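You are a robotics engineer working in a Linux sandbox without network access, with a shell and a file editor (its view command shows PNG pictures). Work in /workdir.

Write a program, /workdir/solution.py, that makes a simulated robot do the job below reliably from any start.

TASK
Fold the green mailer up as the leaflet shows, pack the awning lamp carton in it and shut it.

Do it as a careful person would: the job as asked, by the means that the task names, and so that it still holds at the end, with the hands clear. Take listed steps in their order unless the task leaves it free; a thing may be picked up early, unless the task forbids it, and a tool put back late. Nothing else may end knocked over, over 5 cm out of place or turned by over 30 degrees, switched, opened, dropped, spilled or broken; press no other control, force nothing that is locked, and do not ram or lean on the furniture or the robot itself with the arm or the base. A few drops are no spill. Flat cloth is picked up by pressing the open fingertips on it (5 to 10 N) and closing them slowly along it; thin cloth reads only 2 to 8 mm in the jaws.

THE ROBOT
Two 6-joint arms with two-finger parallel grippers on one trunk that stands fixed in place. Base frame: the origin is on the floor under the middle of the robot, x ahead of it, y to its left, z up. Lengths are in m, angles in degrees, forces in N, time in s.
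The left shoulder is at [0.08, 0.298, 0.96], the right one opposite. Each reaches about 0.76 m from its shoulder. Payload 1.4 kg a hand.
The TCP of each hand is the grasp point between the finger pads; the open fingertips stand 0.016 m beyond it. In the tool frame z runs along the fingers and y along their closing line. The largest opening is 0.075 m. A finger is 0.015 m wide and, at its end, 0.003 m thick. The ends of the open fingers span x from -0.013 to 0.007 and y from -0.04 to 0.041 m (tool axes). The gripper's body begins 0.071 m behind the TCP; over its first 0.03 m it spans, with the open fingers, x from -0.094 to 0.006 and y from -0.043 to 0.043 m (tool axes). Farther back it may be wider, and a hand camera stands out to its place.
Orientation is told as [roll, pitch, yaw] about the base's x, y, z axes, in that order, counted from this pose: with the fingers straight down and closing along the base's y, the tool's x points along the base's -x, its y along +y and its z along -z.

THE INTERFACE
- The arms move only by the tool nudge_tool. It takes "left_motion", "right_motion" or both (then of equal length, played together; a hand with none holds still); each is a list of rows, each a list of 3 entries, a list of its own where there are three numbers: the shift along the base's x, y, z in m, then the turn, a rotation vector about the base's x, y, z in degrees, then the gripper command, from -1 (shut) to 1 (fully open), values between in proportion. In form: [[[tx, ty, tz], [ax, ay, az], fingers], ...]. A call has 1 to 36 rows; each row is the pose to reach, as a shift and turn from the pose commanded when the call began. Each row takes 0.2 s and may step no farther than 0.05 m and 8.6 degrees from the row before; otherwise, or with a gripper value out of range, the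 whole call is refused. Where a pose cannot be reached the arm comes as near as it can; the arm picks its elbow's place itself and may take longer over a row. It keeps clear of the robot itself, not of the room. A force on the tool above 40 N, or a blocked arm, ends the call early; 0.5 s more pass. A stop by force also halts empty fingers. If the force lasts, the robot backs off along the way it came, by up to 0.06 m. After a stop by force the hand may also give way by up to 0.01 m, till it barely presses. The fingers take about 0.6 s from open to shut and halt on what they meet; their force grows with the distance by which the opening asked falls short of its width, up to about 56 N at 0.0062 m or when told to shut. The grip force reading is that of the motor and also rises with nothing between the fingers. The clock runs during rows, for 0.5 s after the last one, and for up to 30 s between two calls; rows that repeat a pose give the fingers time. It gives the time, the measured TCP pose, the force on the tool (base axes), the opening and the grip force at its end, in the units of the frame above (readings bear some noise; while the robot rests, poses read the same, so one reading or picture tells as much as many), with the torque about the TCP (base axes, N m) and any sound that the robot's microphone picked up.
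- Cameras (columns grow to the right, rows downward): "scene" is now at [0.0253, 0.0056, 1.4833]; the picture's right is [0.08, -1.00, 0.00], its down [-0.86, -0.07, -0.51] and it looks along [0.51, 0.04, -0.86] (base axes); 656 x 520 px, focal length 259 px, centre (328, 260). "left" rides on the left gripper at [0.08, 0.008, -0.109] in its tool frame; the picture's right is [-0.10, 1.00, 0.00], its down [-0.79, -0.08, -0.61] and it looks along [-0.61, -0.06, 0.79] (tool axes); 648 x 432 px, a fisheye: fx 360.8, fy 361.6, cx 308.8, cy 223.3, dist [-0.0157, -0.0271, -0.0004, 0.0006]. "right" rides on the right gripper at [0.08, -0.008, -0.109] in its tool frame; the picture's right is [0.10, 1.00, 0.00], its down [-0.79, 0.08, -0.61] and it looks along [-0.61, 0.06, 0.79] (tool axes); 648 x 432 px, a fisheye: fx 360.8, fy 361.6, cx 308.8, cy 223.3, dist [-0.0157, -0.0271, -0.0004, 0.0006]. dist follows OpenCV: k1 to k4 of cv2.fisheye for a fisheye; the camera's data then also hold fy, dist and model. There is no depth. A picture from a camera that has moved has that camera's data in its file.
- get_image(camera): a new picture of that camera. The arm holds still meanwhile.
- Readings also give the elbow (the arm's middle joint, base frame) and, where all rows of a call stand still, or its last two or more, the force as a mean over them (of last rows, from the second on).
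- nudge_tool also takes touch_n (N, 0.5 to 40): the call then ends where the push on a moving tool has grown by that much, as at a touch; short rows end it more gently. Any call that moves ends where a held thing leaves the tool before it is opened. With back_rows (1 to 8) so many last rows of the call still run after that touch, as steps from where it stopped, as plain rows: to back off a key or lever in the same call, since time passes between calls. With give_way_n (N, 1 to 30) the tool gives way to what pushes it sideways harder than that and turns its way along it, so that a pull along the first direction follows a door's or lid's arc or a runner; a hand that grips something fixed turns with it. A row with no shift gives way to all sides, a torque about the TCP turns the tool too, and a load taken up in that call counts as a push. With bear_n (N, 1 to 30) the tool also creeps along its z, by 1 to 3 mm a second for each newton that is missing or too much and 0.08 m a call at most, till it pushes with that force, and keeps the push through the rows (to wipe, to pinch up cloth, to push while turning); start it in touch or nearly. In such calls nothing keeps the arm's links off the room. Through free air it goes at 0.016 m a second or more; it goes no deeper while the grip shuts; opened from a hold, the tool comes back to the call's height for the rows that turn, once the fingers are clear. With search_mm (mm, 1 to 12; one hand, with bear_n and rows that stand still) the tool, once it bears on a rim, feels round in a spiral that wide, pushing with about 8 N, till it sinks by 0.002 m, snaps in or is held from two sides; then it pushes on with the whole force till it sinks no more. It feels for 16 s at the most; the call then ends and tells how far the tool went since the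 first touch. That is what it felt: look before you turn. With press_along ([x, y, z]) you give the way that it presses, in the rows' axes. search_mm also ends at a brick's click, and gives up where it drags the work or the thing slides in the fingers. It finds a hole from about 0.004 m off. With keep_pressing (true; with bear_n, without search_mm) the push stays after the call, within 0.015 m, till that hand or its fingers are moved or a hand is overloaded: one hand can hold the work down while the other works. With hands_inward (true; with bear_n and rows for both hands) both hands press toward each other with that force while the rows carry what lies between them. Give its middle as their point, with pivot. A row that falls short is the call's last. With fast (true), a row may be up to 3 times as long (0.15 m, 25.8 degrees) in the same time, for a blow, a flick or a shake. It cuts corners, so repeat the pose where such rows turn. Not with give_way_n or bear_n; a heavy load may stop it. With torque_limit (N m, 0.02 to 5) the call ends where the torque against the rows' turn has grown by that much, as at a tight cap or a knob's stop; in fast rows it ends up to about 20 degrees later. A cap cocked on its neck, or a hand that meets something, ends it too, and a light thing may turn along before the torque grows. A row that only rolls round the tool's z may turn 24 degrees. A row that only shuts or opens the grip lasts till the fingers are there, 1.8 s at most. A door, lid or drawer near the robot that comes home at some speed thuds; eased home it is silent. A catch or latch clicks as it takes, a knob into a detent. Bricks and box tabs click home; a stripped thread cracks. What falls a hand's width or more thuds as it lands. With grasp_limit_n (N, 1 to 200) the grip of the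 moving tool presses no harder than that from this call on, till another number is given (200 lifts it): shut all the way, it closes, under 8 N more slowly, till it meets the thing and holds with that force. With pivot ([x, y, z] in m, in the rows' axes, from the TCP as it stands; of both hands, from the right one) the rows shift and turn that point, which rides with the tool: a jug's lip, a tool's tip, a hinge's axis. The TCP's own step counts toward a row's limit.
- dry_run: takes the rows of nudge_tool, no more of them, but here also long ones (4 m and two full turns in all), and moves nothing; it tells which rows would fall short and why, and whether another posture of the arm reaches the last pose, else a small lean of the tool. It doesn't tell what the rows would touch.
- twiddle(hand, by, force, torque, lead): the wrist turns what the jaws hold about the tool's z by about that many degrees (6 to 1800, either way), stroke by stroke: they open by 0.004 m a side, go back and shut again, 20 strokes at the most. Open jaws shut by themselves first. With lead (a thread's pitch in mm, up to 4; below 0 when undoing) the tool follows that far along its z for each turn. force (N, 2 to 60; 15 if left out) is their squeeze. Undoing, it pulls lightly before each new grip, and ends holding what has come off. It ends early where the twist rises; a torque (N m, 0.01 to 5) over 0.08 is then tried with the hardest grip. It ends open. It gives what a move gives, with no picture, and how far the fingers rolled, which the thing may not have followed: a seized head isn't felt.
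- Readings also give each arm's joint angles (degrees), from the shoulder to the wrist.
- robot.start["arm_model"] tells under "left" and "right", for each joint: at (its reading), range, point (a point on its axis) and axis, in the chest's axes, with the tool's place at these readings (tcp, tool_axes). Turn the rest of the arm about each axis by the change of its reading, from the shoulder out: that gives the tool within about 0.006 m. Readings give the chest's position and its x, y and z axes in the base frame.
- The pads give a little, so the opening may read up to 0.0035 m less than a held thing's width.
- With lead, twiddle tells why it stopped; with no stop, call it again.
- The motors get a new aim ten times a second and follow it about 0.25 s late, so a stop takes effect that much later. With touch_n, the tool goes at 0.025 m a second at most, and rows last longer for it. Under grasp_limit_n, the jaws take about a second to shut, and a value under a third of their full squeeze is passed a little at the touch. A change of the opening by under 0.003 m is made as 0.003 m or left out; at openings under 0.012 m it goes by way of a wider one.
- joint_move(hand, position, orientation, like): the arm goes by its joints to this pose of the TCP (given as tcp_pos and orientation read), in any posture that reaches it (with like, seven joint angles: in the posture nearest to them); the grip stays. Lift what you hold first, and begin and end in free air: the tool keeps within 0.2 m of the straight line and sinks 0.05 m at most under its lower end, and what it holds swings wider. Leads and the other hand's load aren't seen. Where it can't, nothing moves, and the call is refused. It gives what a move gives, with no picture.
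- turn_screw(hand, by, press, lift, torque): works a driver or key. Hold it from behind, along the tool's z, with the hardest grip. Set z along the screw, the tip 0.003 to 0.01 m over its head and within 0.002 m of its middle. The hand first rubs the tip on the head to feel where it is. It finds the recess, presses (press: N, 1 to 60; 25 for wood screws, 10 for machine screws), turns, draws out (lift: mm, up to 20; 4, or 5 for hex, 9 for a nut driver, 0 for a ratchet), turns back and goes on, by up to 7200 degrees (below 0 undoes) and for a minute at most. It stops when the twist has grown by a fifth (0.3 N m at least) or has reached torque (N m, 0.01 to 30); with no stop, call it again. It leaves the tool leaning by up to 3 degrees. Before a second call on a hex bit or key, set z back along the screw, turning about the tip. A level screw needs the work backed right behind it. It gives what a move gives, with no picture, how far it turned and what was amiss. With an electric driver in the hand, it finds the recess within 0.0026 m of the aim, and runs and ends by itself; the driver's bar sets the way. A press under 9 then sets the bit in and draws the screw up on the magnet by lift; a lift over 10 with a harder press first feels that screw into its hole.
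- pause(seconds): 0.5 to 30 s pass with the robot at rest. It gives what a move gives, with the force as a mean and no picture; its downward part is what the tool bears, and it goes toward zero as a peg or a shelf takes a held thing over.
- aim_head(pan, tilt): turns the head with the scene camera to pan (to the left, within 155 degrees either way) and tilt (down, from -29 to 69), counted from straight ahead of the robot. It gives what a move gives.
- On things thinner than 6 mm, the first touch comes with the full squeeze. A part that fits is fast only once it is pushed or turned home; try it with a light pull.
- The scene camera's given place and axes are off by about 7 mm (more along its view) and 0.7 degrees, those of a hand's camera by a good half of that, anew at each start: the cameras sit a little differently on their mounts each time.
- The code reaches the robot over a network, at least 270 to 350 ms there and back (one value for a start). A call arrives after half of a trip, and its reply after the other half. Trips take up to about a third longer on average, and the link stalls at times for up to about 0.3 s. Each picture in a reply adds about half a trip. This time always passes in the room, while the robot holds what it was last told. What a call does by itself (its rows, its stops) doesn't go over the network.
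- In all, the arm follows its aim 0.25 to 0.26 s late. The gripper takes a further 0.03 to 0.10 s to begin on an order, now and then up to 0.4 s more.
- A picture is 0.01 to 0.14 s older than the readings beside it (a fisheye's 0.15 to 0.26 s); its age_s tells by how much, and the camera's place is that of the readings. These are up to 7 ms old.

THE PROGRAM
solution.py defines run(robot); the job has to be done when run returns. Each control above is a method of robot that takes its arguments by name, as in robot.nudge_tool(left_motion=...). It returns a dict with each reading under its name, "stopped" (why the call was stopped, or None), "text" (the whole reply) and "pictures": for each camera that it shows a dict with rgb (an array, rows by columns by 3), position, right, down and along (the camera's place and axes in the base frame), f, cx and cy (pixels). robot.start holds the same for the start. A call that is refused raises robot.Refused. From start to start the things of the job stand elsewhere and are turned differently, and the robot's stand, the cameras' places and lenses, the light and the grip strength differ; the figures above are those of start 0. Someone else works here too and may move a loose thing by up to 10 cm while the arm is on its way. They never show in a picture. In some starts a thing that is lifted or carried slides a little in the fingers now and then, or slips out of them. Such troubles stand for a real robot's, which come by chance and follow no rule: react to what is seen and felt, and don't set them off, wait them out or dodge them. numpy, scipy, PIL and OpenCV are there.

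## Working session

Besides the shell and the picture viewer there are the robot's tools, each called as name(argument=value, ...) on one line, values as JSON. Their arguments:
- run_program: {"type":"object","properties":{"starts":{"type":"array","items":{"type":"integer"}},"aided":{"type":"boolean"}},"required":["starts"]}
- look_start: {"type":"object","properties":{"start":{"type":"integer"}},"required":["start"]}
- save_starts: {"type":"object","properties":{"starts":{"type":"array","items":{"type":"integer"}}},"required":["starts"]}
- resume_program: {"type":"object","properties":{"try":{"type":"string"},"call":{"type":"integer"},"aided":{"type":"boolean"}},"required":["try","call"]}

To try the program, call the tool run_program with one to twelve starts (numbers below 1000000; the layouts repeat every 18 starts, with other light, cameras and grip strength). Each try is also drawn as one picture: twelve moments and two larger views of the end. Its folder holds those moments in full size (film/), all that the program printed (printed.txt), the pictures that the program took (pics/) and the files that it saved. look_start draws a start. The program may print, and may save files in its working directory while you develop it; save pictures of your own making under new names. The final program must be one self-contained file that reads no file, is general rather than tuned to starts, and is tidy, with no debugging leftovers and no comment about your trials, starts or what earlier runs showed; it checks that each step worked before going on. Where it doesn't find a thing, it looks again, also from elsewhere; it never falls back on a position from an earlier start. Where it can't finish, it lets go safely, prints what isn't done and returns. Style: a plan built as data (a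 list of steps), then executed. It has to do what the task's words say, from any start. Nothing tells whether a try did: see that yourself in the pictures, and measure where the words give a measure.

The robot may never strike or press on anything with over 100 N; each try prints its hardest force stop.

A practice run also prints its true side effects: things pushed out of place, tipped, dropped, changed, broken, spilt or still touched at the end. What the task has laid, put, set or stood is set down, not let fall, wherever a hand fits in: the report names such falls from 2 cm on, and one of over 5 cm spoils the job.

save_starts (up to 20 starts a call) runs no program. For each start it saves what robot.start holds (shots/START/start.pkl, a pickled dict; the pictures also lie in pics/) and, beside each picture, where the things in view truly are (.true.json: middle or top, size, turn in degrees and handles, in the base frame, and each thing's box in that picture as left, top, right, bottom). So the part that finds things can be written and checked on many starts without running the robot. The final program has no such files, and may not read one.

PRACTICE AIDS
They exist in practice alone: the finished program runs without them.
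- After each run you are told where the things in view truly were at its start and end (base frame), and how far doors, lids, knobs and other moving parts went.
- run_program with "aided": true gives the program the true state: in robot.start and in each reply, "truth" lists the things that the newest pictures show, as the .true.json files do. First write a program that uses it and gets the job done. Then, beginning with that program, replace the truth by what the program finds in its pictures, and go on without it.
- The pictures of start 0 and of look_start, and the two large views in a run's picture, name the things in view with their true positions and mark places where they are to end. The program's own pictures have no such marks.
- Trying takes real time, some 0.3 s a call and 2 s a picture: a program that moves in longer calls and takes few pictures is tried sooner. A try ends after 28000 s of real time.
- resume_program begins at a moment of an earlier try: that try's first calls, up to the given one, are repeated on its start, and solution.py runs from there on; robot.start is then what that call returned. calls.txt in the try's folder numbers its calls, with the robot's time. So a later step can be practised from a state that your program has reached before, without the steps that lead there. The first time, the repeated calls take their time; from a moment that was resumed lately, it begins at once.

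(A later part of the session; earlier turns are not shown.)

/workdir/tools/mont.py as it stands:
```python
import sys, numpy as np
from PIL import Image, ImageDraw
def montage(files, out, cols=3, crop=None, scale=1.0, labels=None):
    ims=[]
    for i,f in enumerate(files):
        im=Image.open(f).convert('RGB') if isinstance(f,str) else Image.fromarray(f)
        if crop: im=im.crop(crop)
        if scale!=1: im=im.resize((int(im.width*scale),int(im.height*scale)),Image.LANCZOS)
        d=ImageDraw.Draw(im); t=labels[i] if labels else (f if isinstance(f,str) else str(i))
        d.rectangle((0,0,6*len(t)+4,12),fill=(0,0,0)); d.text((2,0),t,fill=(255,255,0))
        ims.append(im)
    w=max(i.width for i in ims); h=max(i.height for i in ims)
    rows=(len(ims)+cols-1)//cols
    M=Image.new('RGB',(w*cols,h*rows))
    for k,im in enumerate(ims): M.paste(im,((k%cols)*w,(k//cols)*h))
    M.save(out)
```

```bash
cd /workdir && cat sim/world.py sim/run.py
```

```text
"""Stand-in for the robot and the mailer, for developing motions."""
import pickle,json,os,copy,mujoco
from scipy.spatial import ConvexHull
for f in ['kin','cam','model','body']: exec(open(f'/workdir/src/{f}.py').read())
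KP=vec(75,75,75,13,13,10); BAND=np.radians([0.4,0.88,0.95,1.05,0.95,1.0])
LONG={'front':'front wall','back':'back wall','lid':'lid','flap':'tuck flap'}
for s in SIDES: LONG.update({s+' front ear':s+' front ear',s+' back ear':s+' back ear',s+' outer':s+' outer wall',s+' top':s+' wall top',s+' inner':s+' inner wall',s+' wing':s+' lid wing'})
LENGTH={'front':.21,'back':.21,'lid':.193,'flap':.185,'ear':.058,'outer':.133,'top':.127,'inner':.127,'wing':.12}
def S(a): return ' '.join(f'{x:.6g}' for x in np.ravel(a))
def slab(rows): return np.array([(x,y,z) for z,x0,x1,y0,y1 in rows for x in (x0,x1) for y in (y0,y1)])
def boxv(c,h): return np.array(c)+np.array([(a,b,d) for a in(-1,1) for b in(-1,1) for d in(-1,1)])*h
def cyl(a,b,r,n=10):
    a,b=vec(*a),vec(*b); R=aim(b-a,(0.3,0.9,0.2)); ring=np.array([R@vec(np.cos(t),np.sin(t),0)*r for t in np.arange(n)*2*np.pi/n]); return np.vstack([a+ring,b+ring])
FINGER=[slab([(0.016,-.0076,.006,0,.0025),(-.0111,-.026,.006,0,.0073)]),slab([(-.0111,-.026,.006,.0002,.0073),(-.033,-.045,.006,.0008,.016)]),slab([(-.033,-.045,.006,.0008,.016),(-.055,-.075,.006,.001,.025),(-.07,-.094,.006,.001,.027)])]
def layout(i):
    T={}
    for c in ['scene','left','right']:
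        for t in json.load(open(f'/workdir/shots/{i%18}/pics/000_{c}.true.json'))['things']: T[t['name']]=t
    return T
class World:
    class Refused(Exception): pass
    def __init__(self,start,aided=True,seed=None,place=None,angles={},**par):
        rng=self.rng=np.random.default_rng(start if seed is None else seed); self.aided=aided
        P=self.P=dict(k=rng.uniform(.8,1.4),mu_f=rng.uniform(.7,1.0),mu_c=rng.uniform(.45,.6),mu_t=.5,neg=-130,limit=130,sett=rng.uniform(.58,.66),offs=1.0,imp=10,noslip=0,click=12,mass=0.48); P.update(par)
        self.start0=pickle.load(open(f'/workdir/shots/{start%18}/start.pkl','rb')); L=layout(start)
        m=L['green mailer']; x,y,yaw=place or (*m['centre'][:2],m['yaw']); self.meshes=[]; self.look={}
        def geom(name,V,colour,attr): self.meshes.append(f'<mesh name="{name}" vertex="{S(V)}"/>'); self.look[name]=(V,colour); return f'<geom name="{name}" type="mesh" mesh="{name}" {attr}/>'
        def panel(n):
            parent,pt,ax,outline=PANELS[n]; o=np.array(outline); V=np.array([(*p,z) for p in o for z in (0,CARD)])
            area=abs(np.sum(o[:,0]*np.roll(o[:,1],-1)-o[:,1]*np.roll(o[:,0],-1)))/2
            j=f'<joint name="{n}" pos="{S((*pt,CARD/2))}" axis="{S((*ax,0))}" range="{P["neg"]} {P["limit"]}" armature="2e-5" solreflimit="0.005 1" solimpfriction="0.99 0.99 0.001"/>' if parent else '<freejoint name="floor"/>'
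            at='' if parent else f'pos="{x} {y} 0.7401" euler="0 0 {yaw}"'
            return f'<body name="{n}" {at}>'+j+geom(n,V,(62,128,78),f'mass="{area*P["mass"]}" friction="{P["mu_c"]}" contype="1" conaffinity="1"')+''.join(panel(c) for c in PANELS if PANELS[c][0]==n)+'</body>'
        def arm(s):
            bit=2 if s=='left' else 4; A=f'contype="{bit}" conaffinity="{7-bit}" mass="0.001" priority="1" friction="0.5"'; dark=(38,38,40); k=[0]
            def g(V,a=A,c=dark): k[0]+=1; return geom(f'{s}{k[0]}',V,c,a)
            def J(i,pos,ax,mass): return f'<body name="{s}L{i}" pos="{S(pos)}" gravcomp="1"><inertial pos="0 0 0" mass="{mass}" diaginertia="1e-3 1e-3 1e-3"/><joint name="{s}J{i}" axis="{ax}" armature="{0.05 if i<3 else 0.01}" damping="{KP[i]*0.09}" frictionloss="{KP[i]*BAND[i]}" solimpfriction="0.999 0.999 0.001" solreffriction="0.005 1"/>'
            F=''.join(f'<body name="{s}F{i}" gravcomp="1"><inertial pos="0 0 0" mass="0.05" diaginertia="2e-5 2e-5 2e-5"/><joint name="{s}F{i}" type="slide" axis="0 {sg} 0" range="-0.002 0.0375" armature="0.3" damping="30"/>'+''.join(g(V*(1,sg,1),A.replace('"0.5"',f'"{P["mu_f"]} 0.003" condim="4"')) for V in FINGER)+'</body>' for i,sg in enumerate((1,-1)))
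            hand=g(boxv((-.044,0,-.08),(.05,.043,.01)))+g(cyl((-.044,0,-.09),(-.044,0,-.195),.03))+g(boxv((-.083,0,-.101),(.014,.012,.011)))+g(boxv((.035,0,-.119),(.05,.006,.005)))+g(boxv((.092,-.008*MIRROR[s],-.121),(.011,.011,.011)))
            return (J(0,arm_base(s),'0 0 1',1)+J(1,(.02,0,0),'0 1 0',1)+g(cyl((0,0,0),(0,0,.264),.04),'contype="0" conaffinity="0"',(230,225,220))+J(2,(0,0,.264),'0 1 0',.8)+g(cyl((0,0,0),(.22,0,.05),.035),A,(230,225,220))
                +J(3,(.245,0,.06),'0 1 0',.5)+g(cyl((0,-.035,0),(0,.035,0),.03))+g(cyl((.04,0,-.074),(.092,0,-.074),.029))+J(4,(0,0,-.074),'-1 0 0',.3)+J(5,(0,0,0),'0 0 -1',.3)
                +f'<body name="{s}T" pos="{S(DOWN@WRIST_TO_TCP)}" quat="0 0 1 0" gravcomp="1"><inertial pos="-0.04 0 -0.1" mass="0.3" diaginertia="5e-4 5e-4 5e-4"/>'+hand+F+'</body>'*7)
        def loose(n,t,half,mass,col): return f'<body name="{n}" pos="{t["centre"][0]} {t["centre"][1]} {0.7435+half[2]}" euler="0 0 {t["yaw"]}"><freejoint name="{n}"/>'+geom(n,boxv((0,0,0),half),col,f'mass="{mass}" friction="0.5"')+'</body>'
        things=loose('carton',L['awning lamp carton'],(.065,.026,.016),.08,(225,200,60))
        if 'drill bit' in L: things+=loose('bit',L['drill bit'],(.052,.003,.003),.02,(90,70,40))
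        self.look['table']=(boxv((.5,.05,.72),(.42,.7,.02)),(205,168,120)); self.look['platform']=(boxv((-.05,0,.825),(.195,.42,.027)),(50,50,52))
        bodies=panel('floor')+arm('left')+arm('right')
        xml=f'''<mujoco><option timestep="0.002" cone="elliptic" impratio="{P['imp']}" integrator="implicitfast" noslip_iterations="{P['noslip']}"><flag multiccd="enable"/></option>
<default><geom solref="0.005 1" solimp="0.95 0.99 0.001"/></default><asset>{''.join(self.meshes)}</asset><worldbody><geom name="table" type="plane" size="2 2 0.1" pos="0 0 0.74" friction="{P['mu_t']}"/>{bodies}{things}</worldbody>
<contact>{''.join(f'<exclude body1="{s} outer" body2="{s} inner"/>' for s in SIDES)}</contact>
<equality>{''.join(f'<joint joint1="{s}F0" joint2="{s}F1" solref="0.005 1" solimp="0.99 0.999 0.001"/>' for s in SIDES)}</equality>
<actuator>{''.join(f'<position joint="{s}J{i}" kp="{KP[i]}"/>' for s in SIDES for i in range(6))}{''.join(f'<position joint="{s}F{i}" kp="18000" forcelimited="true" forcerange="-56 56"/>' for s in SIDES for i in range(2))}</actuator></mujoco>'''
        m=self.m=mujoco.MjModel.from_xml_string(xml); d=self.d=mujoco.MjData(m)
        self.names=[n for n in PANELS if n!='floor']; self.jid=np.array([m.joint(n).id for n in self.names]); self.qa=m.jnt_qposadr[self.jid]; da=m.jnt_dofadr[self.jid]
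        self.K=np.array([LENGTH[n.split()[-1]] for n in self.names])*P['k']; m.jnt_stiffness[self.jid]=self.K; m.dof_damping[da]=self.K*0.03; m.dof_frictionloss[da]=self.K*np.radians(P.get('band',2.5))
        self.set=np.zeros(len(self.names)); self.latched={s:False for s in SIDES}
        for n,a in angles.items(): i=self.names.index(n); d.qpos[self.qa[i]]=self.set[i]=np.radians(a)
        self.aq={s:m.joint(s+'J0').qposadr[0] for s in SIDES}; self.cmd={}; self.aim={}; self.goal={}; self.grip={}; self.limit={}; self.gpos={}; self.dq={}; self.wob={}; self.mount={}; self.camerr={}
        for k,s in enumerate(SIDES):
            self.dq[s]=np.radians(rng.normal(0,1,6)*[1,.7,.9,1.8,2.5,3])*P['offs']; self.wob[s]=rng.normal(0,1,(6,6))*np.radians(.25)*P['offs']
            self.cmd[s]=read_pose(self.start0,s); q=self.q0=solve(s,self.cmd[s])[0]; self.aim[s]=q.copy(); self.goal[s]=q.copy(); d.qpos[self.aq[s]:self.aq[s]+6]=q+self.off(s,q); d.qpos[self.aq[s]+6:self.aq[s]+8]=.0375
            self.grip[s]=self.gpos[s]=.075; self.limit[s]=56
            self.mount[s]=inverse(self.cmd[s])@View(self.start0['pictures'][s]).T; self.camerr[s]=pose(turn(rng.normal(0,.004,3)*P['offs']),rng.normal(0,.002,3)*P['offs'])
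        self.camerr['scene']=pose(turn(rng.normal(0,.007,3)*P['offs']),rng.normal(0,.004,3)*P['offs']); self.head=list(self.start0['head pan, tilt']); self.sceneT=View(self.start0['pictures']['scene']).T
        self.events=[]; self.film=[]; self.rays={}; self.calls=0; self.hard=0; self.touched=set(); self.sound=[]; self.ontick=None; self.peak=np.zeros(len(self.names))
        self.planes={}
        for n,(V,c) in self.look.items(): e=np.unique(ConvexHull(V).equations.round(6),axis=0); self.planes[n]=(e,V.mean(0),np.linalg.norm(V-V.mean(0),axis=1).max(),vec(*c))
        self.wait(0.3); self.d.time=0; self.origin={n:self.body(n) for n in ('carton','bit') if n in self.look}
        self.start=self.reply(None); self.start['pictures']={c:self.picture(c) for c in ('scene','left','right')}
    def off(self,s,q): return self.dq[s]+self.wob[s]@np.sin(q)
    def body(self,n): b=self.d.body(n); return pose(b.xmat.reshape(3,3),b.xpos)
    def q(self,s): t=self.d.qpos[self.aq[s]:self.aq[s]+6]; return t-self.off(s,t-self.dq[s])
    def opening(self,s): return float(self.d.qpos[self.aq[s]+6:self.aq[s]+8].sum())
    def angles(self): return dict(zip(self.names,np.degrees(self.d.qpos[self.qa])))
    def tick(self):
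        m,d=self.m,self.d; th=d.qpos[self.qa]; y=np.radians(15); c=self.P['sett']; self.peak=np.maximum(self.peak,th)
        self.set=np.where(th>y,np.maximum(self.set,c*(th-y)),np.where(th<-y,np.minimum(self.set,c*(th+y)),self.set))
        back=np.radians(18); self.set=np.where(self.set>0,np.minimum(self.set,np.maximum(th+back,0)),np.maximum(self.set,np.minimum(th-back,0)))
        m.qpos_spring[self.qa]=self.set
        for k,s in enumerate(SIDES):
            ii=[self.names.index(f'{s} {n}') for n in ('outer','top','inner')]; a=np.degrees(th[ii])
            if not self.latched[s] and abs(a[0]-90)<self.P['click'] and abs(a.sum()-270)<self.P['click']*.7: self.latched[s]=True; m.jnt_stiffness[self.jid[ii]]=8; self.sound.append('click'); self.note(s+' click')
            if self.latched[s]: m.qpos_spring[self.qa[ii]]=np.pi/2
            self.aim[s]+=(self.goal[s]-self.aim[s])*0.13; d.ctrl[6*k:6*k+6]=self.aim[s]+self.off(s,self.aim[s])
            lim=self.limit[s]; w=self.opening(s); want=self.grip[s]-(0.0062 if self.grip[s]<1e-4 else 0); rate=0.02*(0.125 if lim>=56 or want>self.gpos[s] else 0.075 if lim>=8 else 0.025)
            self.gpos[s]=max(self.gpos[s]+np.clip(want-self.gpos[s],-rate,rate),w-0.0065); d.ctrl[12+2*k:14+2*k]=self.gpos[s]/2; m.actuator_forcerange[12+2*k:14+2*k]=(-min(lim,56),56)
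        mujoco.mj_step(m,d,10)
        if self.ontick: self.ontick(self)
    def wait(self,t):
        for _ in range(int(round(t/0.02))): self.tick()
    def note(self,t): self.events.append(f'{self.d.time:.0f}s call {self.calls}: {t}')
    def wrench(self,s): q=self.q(s); J=jacobian(s,q); return -np.linalg.solve(J@J.T+1e-5*np.eye(6),J@(KP*(self.aim[s]-q)))
    def contacts(self):
        out={}; f=np.zeros(6)
        for i,c in enumerate(self.d.contact):
            a,b=sorted((self.m.geom(c.geom1).name,self.m.geom(c.geom2).name)); mujoco.mj_contactForce(self.m,self.d,i,f)
            if f[0]>0.02: out[a,b]=out.get((a,b),0)+f[0]
        return out
    def reply(self,stopped,text=''):
        r=dict(stopped=stopped,text=text+' '.join(self.sound),time_s=round(self.d.time,1)); self.sound=[]; r['head pan, tilt']=list(self.head)
        for k,s in enumerate(SIDES):
            q=self.q(s); T=forward(s,q); W=self.wrench(s); g=MIRROR[s]; a=np.degrees(q)
            r.update({s+'_tcp_pos':T[:3,3].round(4).tolist(),s+'_orientation':Rotation.from_matrix(T[:3,:3]@DOWN).as_euler('xyz',degrees=True).round(1).tolist(),s+'_wrist_force':W[:3].round(1).tolist(),s+'_moment':W[3:].round(2).tolist(),
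                s+'_opening':round(max(0,self.opening(s)),4),s+'_gripper_force':round(max(0,-self.d.actuator_force[12+2*k]),1),s+'_joint angles':np.round([g*a[0],a[1],0,a[2]+90,a[3]+90,g*a[4]+90,g*a[5]],1).tolist()})
        if self.aided:
            def thing(n,T,h): return dict(name=n,centre=apply(T,(0,0,h)).tolist(),yaw=np.degrees(np.arctan2(T[1,0],T[0,0])),tilt=round(np.degrees(np.arccos(min(1,T[2,2])))))
            r['truth']=[thing('green mailer',self.body('floor'),CARD/2),thing('awning lamp carton',self.body('carton'),0)]+[dict(name='green mailer '+LONG[n],now=round(a,1)) for n,a in self.angles().items()]
        r['pictures']={}; return r
    def shortfall(self,P,G):
        Q={}
        for s in SIDES:
            Q[s],room=solve(s,P[s])
            if room<-0.003: return Q,f'{s}: out of reach {np.degrees(Q[s]).round()}'
        B={s:balls(s,Q[s],G[s]) for s in SIDES}
        for s in SIDES:
            if body_clearance(s,B[s])<0: return Q,f"{s}: the arm would meet the robot's body"
        return Q,('the arm would meet the other arm' if arm_clearance(B['left'],B['right'])<-0.005 else None)
    def nudge_tool(self,left_motion=None,right_motion=None,grasp_limit_n=None):
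        M={s:r for s,r in zip(SIDES,(left_motion,right_motion)) if r}; n=len(next(iter(M.values()))); self.calls+=1
        assert 1<=n<=36 and all(len(r)==n for r in M.values())
        C=dict(self.cmd); rows={s:[pose(turn(np.radians(a))@C[s][:3,:3],C[s][:3,3]+t) for t,a,g in r] for s,r in M.items()}
        for s in M:
            for A,B in zip([C[s]]+rows[s],rows[s]):
                dd,a=gap(A,B)
                if dd>0.0501 or a>np.radians(8.61): raise self.Refused('row too long')
            if any(abs(g)>1 for _,_,g in M[s]): raise self.Refused('gripper value')
            if grasp_limit_n: self.limit[s]=grasp_limit_n
        self.wait(0.18); stopped=None; text=''
        for i in range(n):
            P={s:rows[s][i] if s in M else C[s] for s in SIDES}; only=all(gap(P[s],self.cmd[s])[0]<1e-6 and gap(P[s],self.cmd[s])[1]<1e-5 for s in M); changed=False
            for s in M: g=(M[s][i][2]+1)*0.0375; changed|=abs(g-self.grip[s])>1e-4; self.grip[s]=g
            Q,why=self.shortfall(P,{s:self.opening(s) for s in SIDES})
            if why:
                if not text: text=f'out of reach, approached as far as the arm can: row {i+1} ({why}) '; self.note(text)
                Q={s:np.clip(Q[s],JOINT_LOW,JOINT_HIGH) if 'reach' in why and s in Q else self.goal[s] for s in SIDES}
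            A=dict(self.goal); self.cmd=P; steps=max(10,int(max(np.abs(Q[s]-A[s]).max() for s in M)/0.025))
            for k in range(steps+(80 if only and changed else 0)):
                if k>=steps and all(abs(self.d.qvel[self.m.joint(s+'F0').dofadr[0]])<0.003 for s in M): break
                for s in M: self.goal[s]=A[s]+(Q[s]-A[s])*min(1,(k+1)/steps)
                self.tick()
                if k%5==4:
                    for s in M:
                        F=np.linalg.norm(self.wrench(s)[:3]*(np.abs(self.goal[s]-self.aim[s]).max()<0.03))
                        if F>40 or (np.abs(self.aim[s]-self.q(s)).max()>np.radians(10)): stopped=f'stopped in row {i+1} ({s} hand): force {F:.0f} N or blocked'; self.hard=max(self.hard,F)
                    if stopped: break
            if stopped:
                self.note(stopped)
                for s in SIDES: self.goal[s]=self.q(s); self.cmd[s]=forward(s,self.goal[s])
                break
        self.wait(0.5); r=self.reply(stopped,text+(stopped or '')); self.wait(0.18); return r
    def pause(self,seconds): self.calls+=1; self.wait(seconds+0.35); return self.reply(None)
    def aim_head(self,pan,tilt):
        self.calls+=1; H=lambda p,t: pose(rz(np.radians(p))@ry(np.radians(t)),(0,0,1.51)); self.sceneT=H(pan,tilt)@inverse(H(*self.head))@self.sceneT; self.head=[pan,tilt]; self.wait(1); return self.reply(None)
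    def get_image(self,camera): self.calls+=1; self.wait(0.25); r=self.reply(None); r['pictures']={camera:self.picture(camera)}; self.wait(0.25); return r
    def picture(self,c):
        p=dict(self.start0['pictures'][c]); T=self.sceneT if c=='scene' else forward(c,self.q(c))@self.mount[c]; p.update(position=T[:3,3],right=T[:3,0],down=T[:3,1],along=T[:3,2])
        if c not in self.rays: h,w=p['rgb'].shape[:2]; self.rays[c]=View(p).rays(np.dstack(np.meshgrid(np.arange(w),np.arange(h)))).astype(np.float32)
        if self.P.get('blind'): p['rgb']=p['rgb']*0; return p
        p['rgb']=self.render((T if c=='scene' else self.body(c+'T')@self.mount[c])@self.camerr[c],self.rays[c],hide=(c+'10',c+'11') if c!='scene' else ()); return p
    def render(self,T,rays,hide=()):
        h,w=rays.shape[:2]; D=rays.reshape(-1,3); depth=np.full(len(D),9,np.float32); img=np.full((len(D),3),150,np.float32); sun=unit((-.3,.35,1))
        coarse=rays[4::8,4::8]; cell=(np.minimum(np.arange(h)//8,coarse.shape[0]-1)[:,None]*coarse.shape[1]+np.minimum(np.arange(w)//8,coarse.shape[1]-1)).ravel(); coarse=coarse.reshape(-1,3)
        def cast(d,n,b):
            a=d@n.T; t=b/np.where(np.abs(a)<1e-9,1e-9,a); enter=np.where(a<0,t,-9); k=enter.argmax(1); t0=enter[np.arange(len(k)),k]; return t0,k,(t0<np.where(a>=0,t,9).min(1))&(t0>0.004)
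        for name,(e,c,r,col) in self.planes.items():
            if name in hide: continue
            B=np.eye(4) if name in('table','platform') else self.body(self.m.body(self.m.geom(name).bodyid[0]).name); C=inverse(B)@T
            n=(e[:,:3]@C[:3,:3]).astype(np.float32); b=(-e[:,3]-e[:,:3]@C[:3,3]).astype(np.float32); far=np.linalg.norm(c-C[:3,3])+r
            fat=b+np.float32(far*0.03); idx=np.flatnonzero((cast(coarse,n,fat)[2]|(fat.min()>-0.005))[cell])
            if not len(idx): continue
            t,k,hit=cast(D[idx],n,b); hit&=t<depth[idx]; N=e[:,:3]@B[:3,:3].T
            depth[idx[hit]]=t[hit]; img[idx[hit]]=(col*(0.55+0.45*np.maximum(N@sun,0)+0.1*N[:,0]**2)[:,None])[k[hit]]
        return np.clip(cv2.GaussianBlur(img.reshape(h,w,3),(0,0),0.7),0,255).astype(np.uint8)
    def shot(self,eye=(-.35,-.45,.4),size=(330,250),f=420,at=(0,0.03,0.05)):
        B=self.body('floor'); B=pose(rz(np.arctan2(B[1,0],B[0,0])),(B[0,3],B[1,3],.74)); e=apply(B,eye); R=aim(apply(B,at)-e,(0,0,-1))@rz(-np.pi/2)
        X,Y=np.meshgrid(np.arange(size[0])-size[0]/2,np.arange(size[1])-size[1]/2); rays=np.dstack([X/f,Y/f,np.ones_like(X)]); rays/=np.linalg.norm(rays,axis=2,keepdims=True)
        return self.render(pose(R,e),rays.astype(np.float32),hide=('platform','left12','left13','right12','right13'))
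"""usage: run.py prog.py start [k=v ...]"""
import sys,time,os
sys.path[:0]=['/workdir/sim','/workdir/tools']
from world import *
from mont import montage
def trial(prog,start,out=None,extra={},**par):
    W=World(start,**par); out=out or f'/tmp/sim{start}'; os.makedirs(out,exist_ok=True); src=open(prog).read(); os.chdir(out)
    G={'SIM':W,**extra}; exec(compile(src,prog,'exec'),G); G['run'](W); return W,G
if __name__=='__main__':
    par={k:eval(v) for k,v in (a.split('=',1) for a in sys.argv[3:])}; t=time.time()
    W,G=trial(os.path.abspath(sys.argv[1]),int(sys.argv[2]),**par)
    print(open('log.txt').read()); print(W.events,'sim',round(W.d.time),'real',round(time.time()-t))
    if W.film: montage([f for _,f in W.film][-20:],'/workdir/out/film.png',cols=4,labels=[l for l,_ in W.film][-20:])
```

```bash
cd /workdir && cat src/kin.py src/cam.py src/model.py src/body.py
```

```text
import time

import cv2
import numpy as np
from scipy import ndimage
from scipy.optimize import least_squares
from scipy.spatial.transform import Rotation

SIDES = ("left", "right")
MIRROR = {"left": -1.0, "right": 1.0}
DOWN = np.diag([-1.0, 1.0, -1.0])
WRIST_TO_TCP = np.array([0.044, 0.0, 0.1663])
UPPER_ARM, FOREARM, FOREARM_BEND, WRIST_LINK = 0.264, np.hypot(0.245, 0.06), np.arctan2(0.06, 0.245), 0.074
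JOINT_LOW = np.radians([-148, -88, -88, -178, -88, -118])
JOINT_HIGH = np.radians([148, 118, 85, -2, 88, 118])


def vec(*values):
    return np.array(values, float)


def unit(v):
    return np.asarray(v, float) / np.linalg.norm(v)


def rx(a):
    c, s = np.cos(a), np.sin(a)
    return np.array([[1, 0, 0], [0, c, -s], [0, s, c]])


def ry(a):
    c, s = np.cos(a), np.sin(a)
    return np.array([[c, 0, s], [0, 1, 0], [-s, 0, c]])


def rz(a):
    c, s = np.cos(a), np.sin(a)
    return np.array([[c, -s, 0], [s, c, 0], [0, 0, 1]])


def turn(rotvec):
    return cv2.Rodrigues(np.asarray(rotvec, float))[0]


def rotvec(R):
    return Rotation.from_matrix(R).as_rotvec()


def pose(R=np.eye(3), p=(0, 0, 0)):
    T = np.eye(4)
    T[:3, :3], T[:3, 3] = R, p
    return T


def inverse(T):
    return pose(T[:3, :3].T, -T[:3, :3].T @ T[:3, 3])


def apply(T, points):
    return np.asarray(points, float) @ T[:3, :3].T + T[:3, 3]


def blend(A, B, t):
    return pose(turn(t * rotvec(B[:3, :3] @ A[:3, :3].T)) @ A[:3, :3], (1 - t) * A[:3, 3] + t * B[:3, 3])


def gap(A, B):
    """Distance and angle between two poses."""
    return np.linalg.norm(A[:3, 3] - B[:3, 3]), np.linalg.norm(rotvec(B[:3, :3] @ A[:3, :3].T))


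def arm_base(side):
    return vec(0.06, -0.3 * MIRROR[side], 0.96)


def chain(side, q):
    """Tool pose, and a point on and the direction of each joint's axis."""
    R0 = rz(q[0])
    R1, R2, R3 = R0 @ ry(q[1]), R0 @ ry(q[1] + q[2]), R0 @ ry(q[1] + q[2] + q[3])
    R4 = R3 @ rx(-q[4])
    R5 = R4 @ rz(-q[5]) @ DOWN
    shoulder = arm_base(side) + 0.02 * R0[:, 0]
    elbow = shoulder + UPPER_ARM * R1[:, 2]
    wrist = elbow + R2 @ vec(0.245, 0, 0.06)
    centre = wrist - WRIST_LINK * R3[:, 2]
    points = np.array([arm_base(side), shoulder, elbow, wrist, centre, centre])
    axes = np.array([R0[:, 2], R0[:, 1], R0[:, 1], R0[:, 1], -R3[:, 0], -R4[:, 2]])
    return pose(R5, centre + R5 @ WRIST_TO_TCP), points, axes


def forward(side, q):
    return chain(side, q)[0]


def jacobian(side, q):
    T, points, axes = chain(side, q)
    return np.vstack([np.cross(axes, T[:3, 3] - points).T, axes.T])


def solve(side, T):
    """Joint angles for a tool pose, and the room (rad) left to the nearest limit; below 0: out of reach."""
    centre = T[:3, 3] - T[:3, :3] @ WRIST_TO_TCP - arm_base(side)
    yaw = np.arctan2(centre[1], centre[0])
    M = rz(-yaw) @ T[:3, :3] @ DOWN
    pitch = np.arctan2(M[0, 2], M[2, 2])
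    swing = np.arcsin(np.clip(M[1, 2], -1, 1))
    roll = -np.arctan2(M[1, 0], M[1, 1])
    r = np.hypot(centre[0], centre[1]) - 0.02 + WRIST_LINK * np.sin(pitch)
    h = centre[2] + WRIST_LINK * np.cos(pitch)
    c = (r * r + h * h - UPPER_ARM ** 2 - FOREARM ** 2) / (2 * UPPER_ARM * FOREARM)
    bend = np.arccos(np.clip(c, -1, 1))
    shoulder = np.arctan2(r, h) - np.arctan2(FOREARM * np.sin(bend), UPPER_ARM + FOREARM * np.cos(bend))
    elbow = bend - np.pi / 2 + FOREARM_BEND
    q = vec(yaw, shoulder, elbow, pitch - shoulder - elbow, swing, roll)
    room = min((q - JOINT_LOW).min(), (JOINT_HIGH - q).min(), bend - 0.25 if c < 1 else 0.75 - c)
    return q, room


def read_pose(reply, side):
    R = Rotation.from_euler("xyz", reply[side + "_orientation"], degrees=True).as_matrix() @ DOWN
    return pose(R, reply[side + "_tcp_pos"])


def read_joints(reply, side):
    a, s = np.radians(reply[side + "_joint angles"]), MIRROR[side]
    return vec(s * a[0], a[1], a[3] - np.pi / 2, a[4] - np.pi / 2, s * (a[5] - np.pi / 2), s * a[6])


def aim(pointing, back):
    """Tool axes: z along `pointing`, x (the camera's side) as near to `back` as can be."""
    z = unit(pointing)
    x = unit(np.asarray(back, float) - np.dot(back, z) * z)
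    return np.column_stack([x, np.cross(z, x), z])


class View:
    """A picture with its lens; `T` is the camera's pose as the robot reads it."""

    def __init__(self, picture):
        self.rgb = np.asarray(picture["rgb"])
        axes = np.column_stack([picture["right"], picture["down"], picture["along"]])
        self.T = pose(Rotation.from_matrix(axes).as_matrix(), picture["position"])
        self.focal = vec(picture["f"], picture.get("fy", picture["f"]))
        self.centre = vec(picture["cx"], picture["cy"])
        self.dist = np.asarray(picture["dist"]) if picture.get("model") == "fisheye" else None

    def bend(self, angle):
        a2 = angle * angle
        return angle * (1 + a2 * (self.dist[0] + a2 * (self.dist[1] + a2 * (self.dist[2] + a2 * self.dist[3]))))

    def pixels(self, points):
        """Pixels of points that are given in the camera's own frame."""
        if self.dist is None:
            return points[..., :2] / np.maximum(points[..., 2:], 1e-3) * self.focal + self.centre
        r = np.maximum(np.linalg.norm(points[..., :2], axis=-1, keepdims=True), 1e-9)
        angle = np.minimum(np.arctan2(r, points[..., 2:]), 1.45)
        return points[..., :2] / r * self.bend(angle) * self.focal + self.centre

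    def rays(self, pixels):
        """Directions, in the camera's own frame, in which pixels look."""
        xy = (np.asarray(pixels, float) - self.centre) / self.focal
        if self.dist is None:
            d = np.concatenate([xy, np.ones_like(xy[..., :1])], -1)
            return d / np.linalg.norm(d, axis=-1, keepdims=True)
        r = np.maximum(np.linalg.norm(xy, axis=-1, keepdims=True), 1e-9)
        grid = np.linspace(0, 1.45, 300)
        angle = np.interp(r, self.bend(grid), grid)
        return np.concatenate([xy / r * np.sin(angle), np.cos(angle)], -1)


# The mailer's frame: origin on the table under the middle of its floor, u to the right, v toward the lid, z up.
CARD = 0.003
HALF_U, HALF_V, WALL = 0.1083, 0.0665, 0.063
EAR_U, WING_U, TOP_U, INNER_U, END_U = 0.105, 0.0965, 0.1713, 0.1782, 0.2392
LID_V, FLAP_V, END_V = 0.1294, 0.2591, 0.3153


def both_halves(points):
    return points + [(-u, v) for u, v in points[::-1]]


def make_panels():
    """name: (parent, point on the crease, direction of the crease, outline in the flat blank)"""
    panels = {
        "floor": (None, (0, 0), (1, 0), both_halves([(HALF_U, -HALF_V), (HALF_U, HALF_V)])),
        "front": ("floor", (0, -HALF_V), (-1, 0), both_halves(
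            [(0.003, -0.119), (0.008, -0.1225), (0.0108, -LID_V), (EAR_U, -LID_V), (EAR_U, -HALF_V)])),
        "back": ("floor", (0, HALF_V), (1, 0), both_halves([(EAR_U, HALF_V), (EAR_U, LID_V)])),
        "lid": ("back", (0, LID_V), (1, 0), both_halves([(WING_U, LID_V), (WING_U, FLAP_V)])),
        "flap": ("lid", (0, FLAP_V), (1, 0), both_halves(
            [(0.0925, FLAP_V), (0.0918, 0.299), (0.0888, 0.3065), (0.083, 0.3122), (0.075, END_V)])),
    }
    ear = [(EAR_U, 0.0695), (0.162, 0.0695), (0.1674, 0.0745), (0.1674, 0.1118), (0.145, 0.1243), (EAR_U, 0.1272)]
    wing = [(WING_U, 0.133), (0.106, 0.1343), (0.1175, 0.1408), (0.131, 0.155), (0.141, 0.170), (0.1507, 0.188),
            (0.1507, 0.233), (WING_U, 0.2527)]
    for side, s in MIRROR.items():
        def add(name, parent, crease, outline):
            panels[f"{side} {name}"] = (parent, (s * crease, 0), (0, -s), [(s * u, v) for u, v in outline])
        add("front ear", "front", EAR_U, [(u, -v) for u, v in ear])
        add("back ear", "back", EAR_U, ear)
        add("outer", "floor", HALF_U, [(HALF_U, -HALF_V), (TOP_U, -HALF_V), (TOP_U, HALF_V), (HALF_U, HALF_V)])
        add("top", f"{side} outer", TOP_U, [(TOP_U, -0.0635), (INNER_U, -0.0635), (INNER_U, 0.0635), (TOP_U, 0.0635)])
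        add("inner", f"{side} top", INNER_U, [(INNER_U, -0.0632), (END_U, -0.0602), (END_U, 0.0602), (INNER_U, 0.0632)])
        add("wing", "lid", WING_U, wing)
    return panels


PANELS = make_panels()


def fold(angles):
    """Where each panel of the flat blank gets to, for crease angles in degrees."""
    placed = {"floor": np.eye(4)}
    for name, (parent, point, axis, _) in PANELS.items():
        if parent:
            R, pivot = turn(vec(*axis, 0) * np.radians(angles.get(name, 0.0))), vec(*point, CARD / 2)
            placed[name] = placed[parent] @ pose(R, pivot - R @ pivot)
    return placed


def trace_outline(outline, step=0.005):
    """Points along an outline with the outward direction at each, and the closed outline in short pieces."""
    corners = np.array(outline, float)
    following = np.roll(corners, -1, 0)
    sense = np.sign(np.sum(corners[:, 0] * following[:, 1] - corners[:, 1] * following[:, 0]))
    points, outward, ring = [], [], []
    for a, b in zip(corners, following):
        n, d = max(1, round(np.linalg.norm(b - a) / step)), unit(b - a)
        points += [a + (b - a) * (i + 0.5) / n for i in range(n)]
        outward += [sense * vec(d[1], -d[0])] * n
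        ring += [a + (b - a) * i / n for i in range(0, n, 3)]
    return [np.column_stack([x, np.full(len(x), z)]) for x, z in ((points, CARD / 2), (outward, 0), (ring, CARD / 2))]


OUTLINES = {name: trace_outline(panel[3]) for name, panel in PANELS.items()}


# An arm as balls: (frame, centre, radius). Frames: finger (y from the pad's face), tool, wrist link, forearm.
BALLS = [("finger", (0, 0.001, 0.012), 0.007), ("finger", (-0.002, 0.003, -0.009), 0.011),
         ("finger", (-0.034, 0.012, -0.036), 0.012), ("finger", (-0.087, 0.017, -0.062), 0.012),
         ("finger", (0, 0.016, -0.053), 0.012), ("tool", (-0.003, 0.036, -0.075), 0.012),
         ("tool", (-0.003, -0.036, -0.075), 0.012), ("tool", (-0.085, 0.036, -0.08), 0.012),
         ("tool", (-0.085, -0.036, -0.08), 0.012), ("tool", (-0.044, 0, -0.112), 0.033),
         ("tool", (-0.044, 0, -0.168), 0.036), ("tool", (-0.09, 0, -0.102), 0.016), ("tool", (0.012, 0, -0.116), 0.013),
         ("tool", (0.05, 0, -0.116), 0.013), ("tool", (0.089, 0, -0.12), 0.021), ("wrist", (0.074, 0, 0), 0.036),
         ("wrist", (0.071, 0, 0.025), 0.034), ("wrist", (0.005, 0, 0.072), 0.053), ("forearm", (-0.06, 0, -0.023), 0.035),
         ("forearm", (-0.13, 0, -0.035), 0.038), ("forearm", (-0.2, 0, -0.05), 0.04)]
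PLATFORM = vec(-0.3, -0.436, 0.784), vec(0.158, 0.436, 0.865)
BALL_FRAME = np.array([{"wrist": 1, "forearm": 2}.get(f, 0) for f, _, _ in BALLS] + [0] * 5)
BALL_CENTRE = np.array([c for _, c, _ in BALLS] + [vec(*c) * (1, -1, 1) for _, c, _ in BALLS[:5]])
BALL_RADIUS = np.array([r for _, _, r in BALLS + BALLS[:5]])
BALL_SPREAD = np.outer([0.5] * 5 + [0] * (len(BALLS) - 5) + [-0.5] * 5, vec(0, 1, 0))


def balls(side, q, opening):
    T, points, _ = chain(side, q)
    frames = np.array([T, pose(rz(q[0]) @ ry(q[1:4].sum()), points[4]), pose(rz(q[0]) @ ry(q[1:3].sum()), points[3])])
    F = frames[BALL_FRAME]
    return np.einsum("nij,nj->ni", F[:, :3, :3], BALL_CENTRE + opening * BALL_SPREAD) + F[:, :3, 3]


def body_clearance(side, centres):
    """Room between an arm's balls and the robot's platform and that arm's own foot."""
    outside = np.maximum(PLATFORM[0] - centres, centres - PLATFORM[1])
    platform = np.linalg.norm(np.maximum(outside, 0), axis=1) + np.minimum(outside.max(1), 0)
    foot = np.linalg.norm(centres[:, :2] - arm_base(side)[:2], axis=1) - 0.08 + 9 * (centres[:, 2] > 1.03)
    return (np.minimum(platform, foot) - BALL_RADIUS).min()


def arm_clearance(a, b):
    return (np.linalg.norm(a[:, None] - b, axis=2) - BALL_RADIUS[:, None] - BALL_RADIUS).min()
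```

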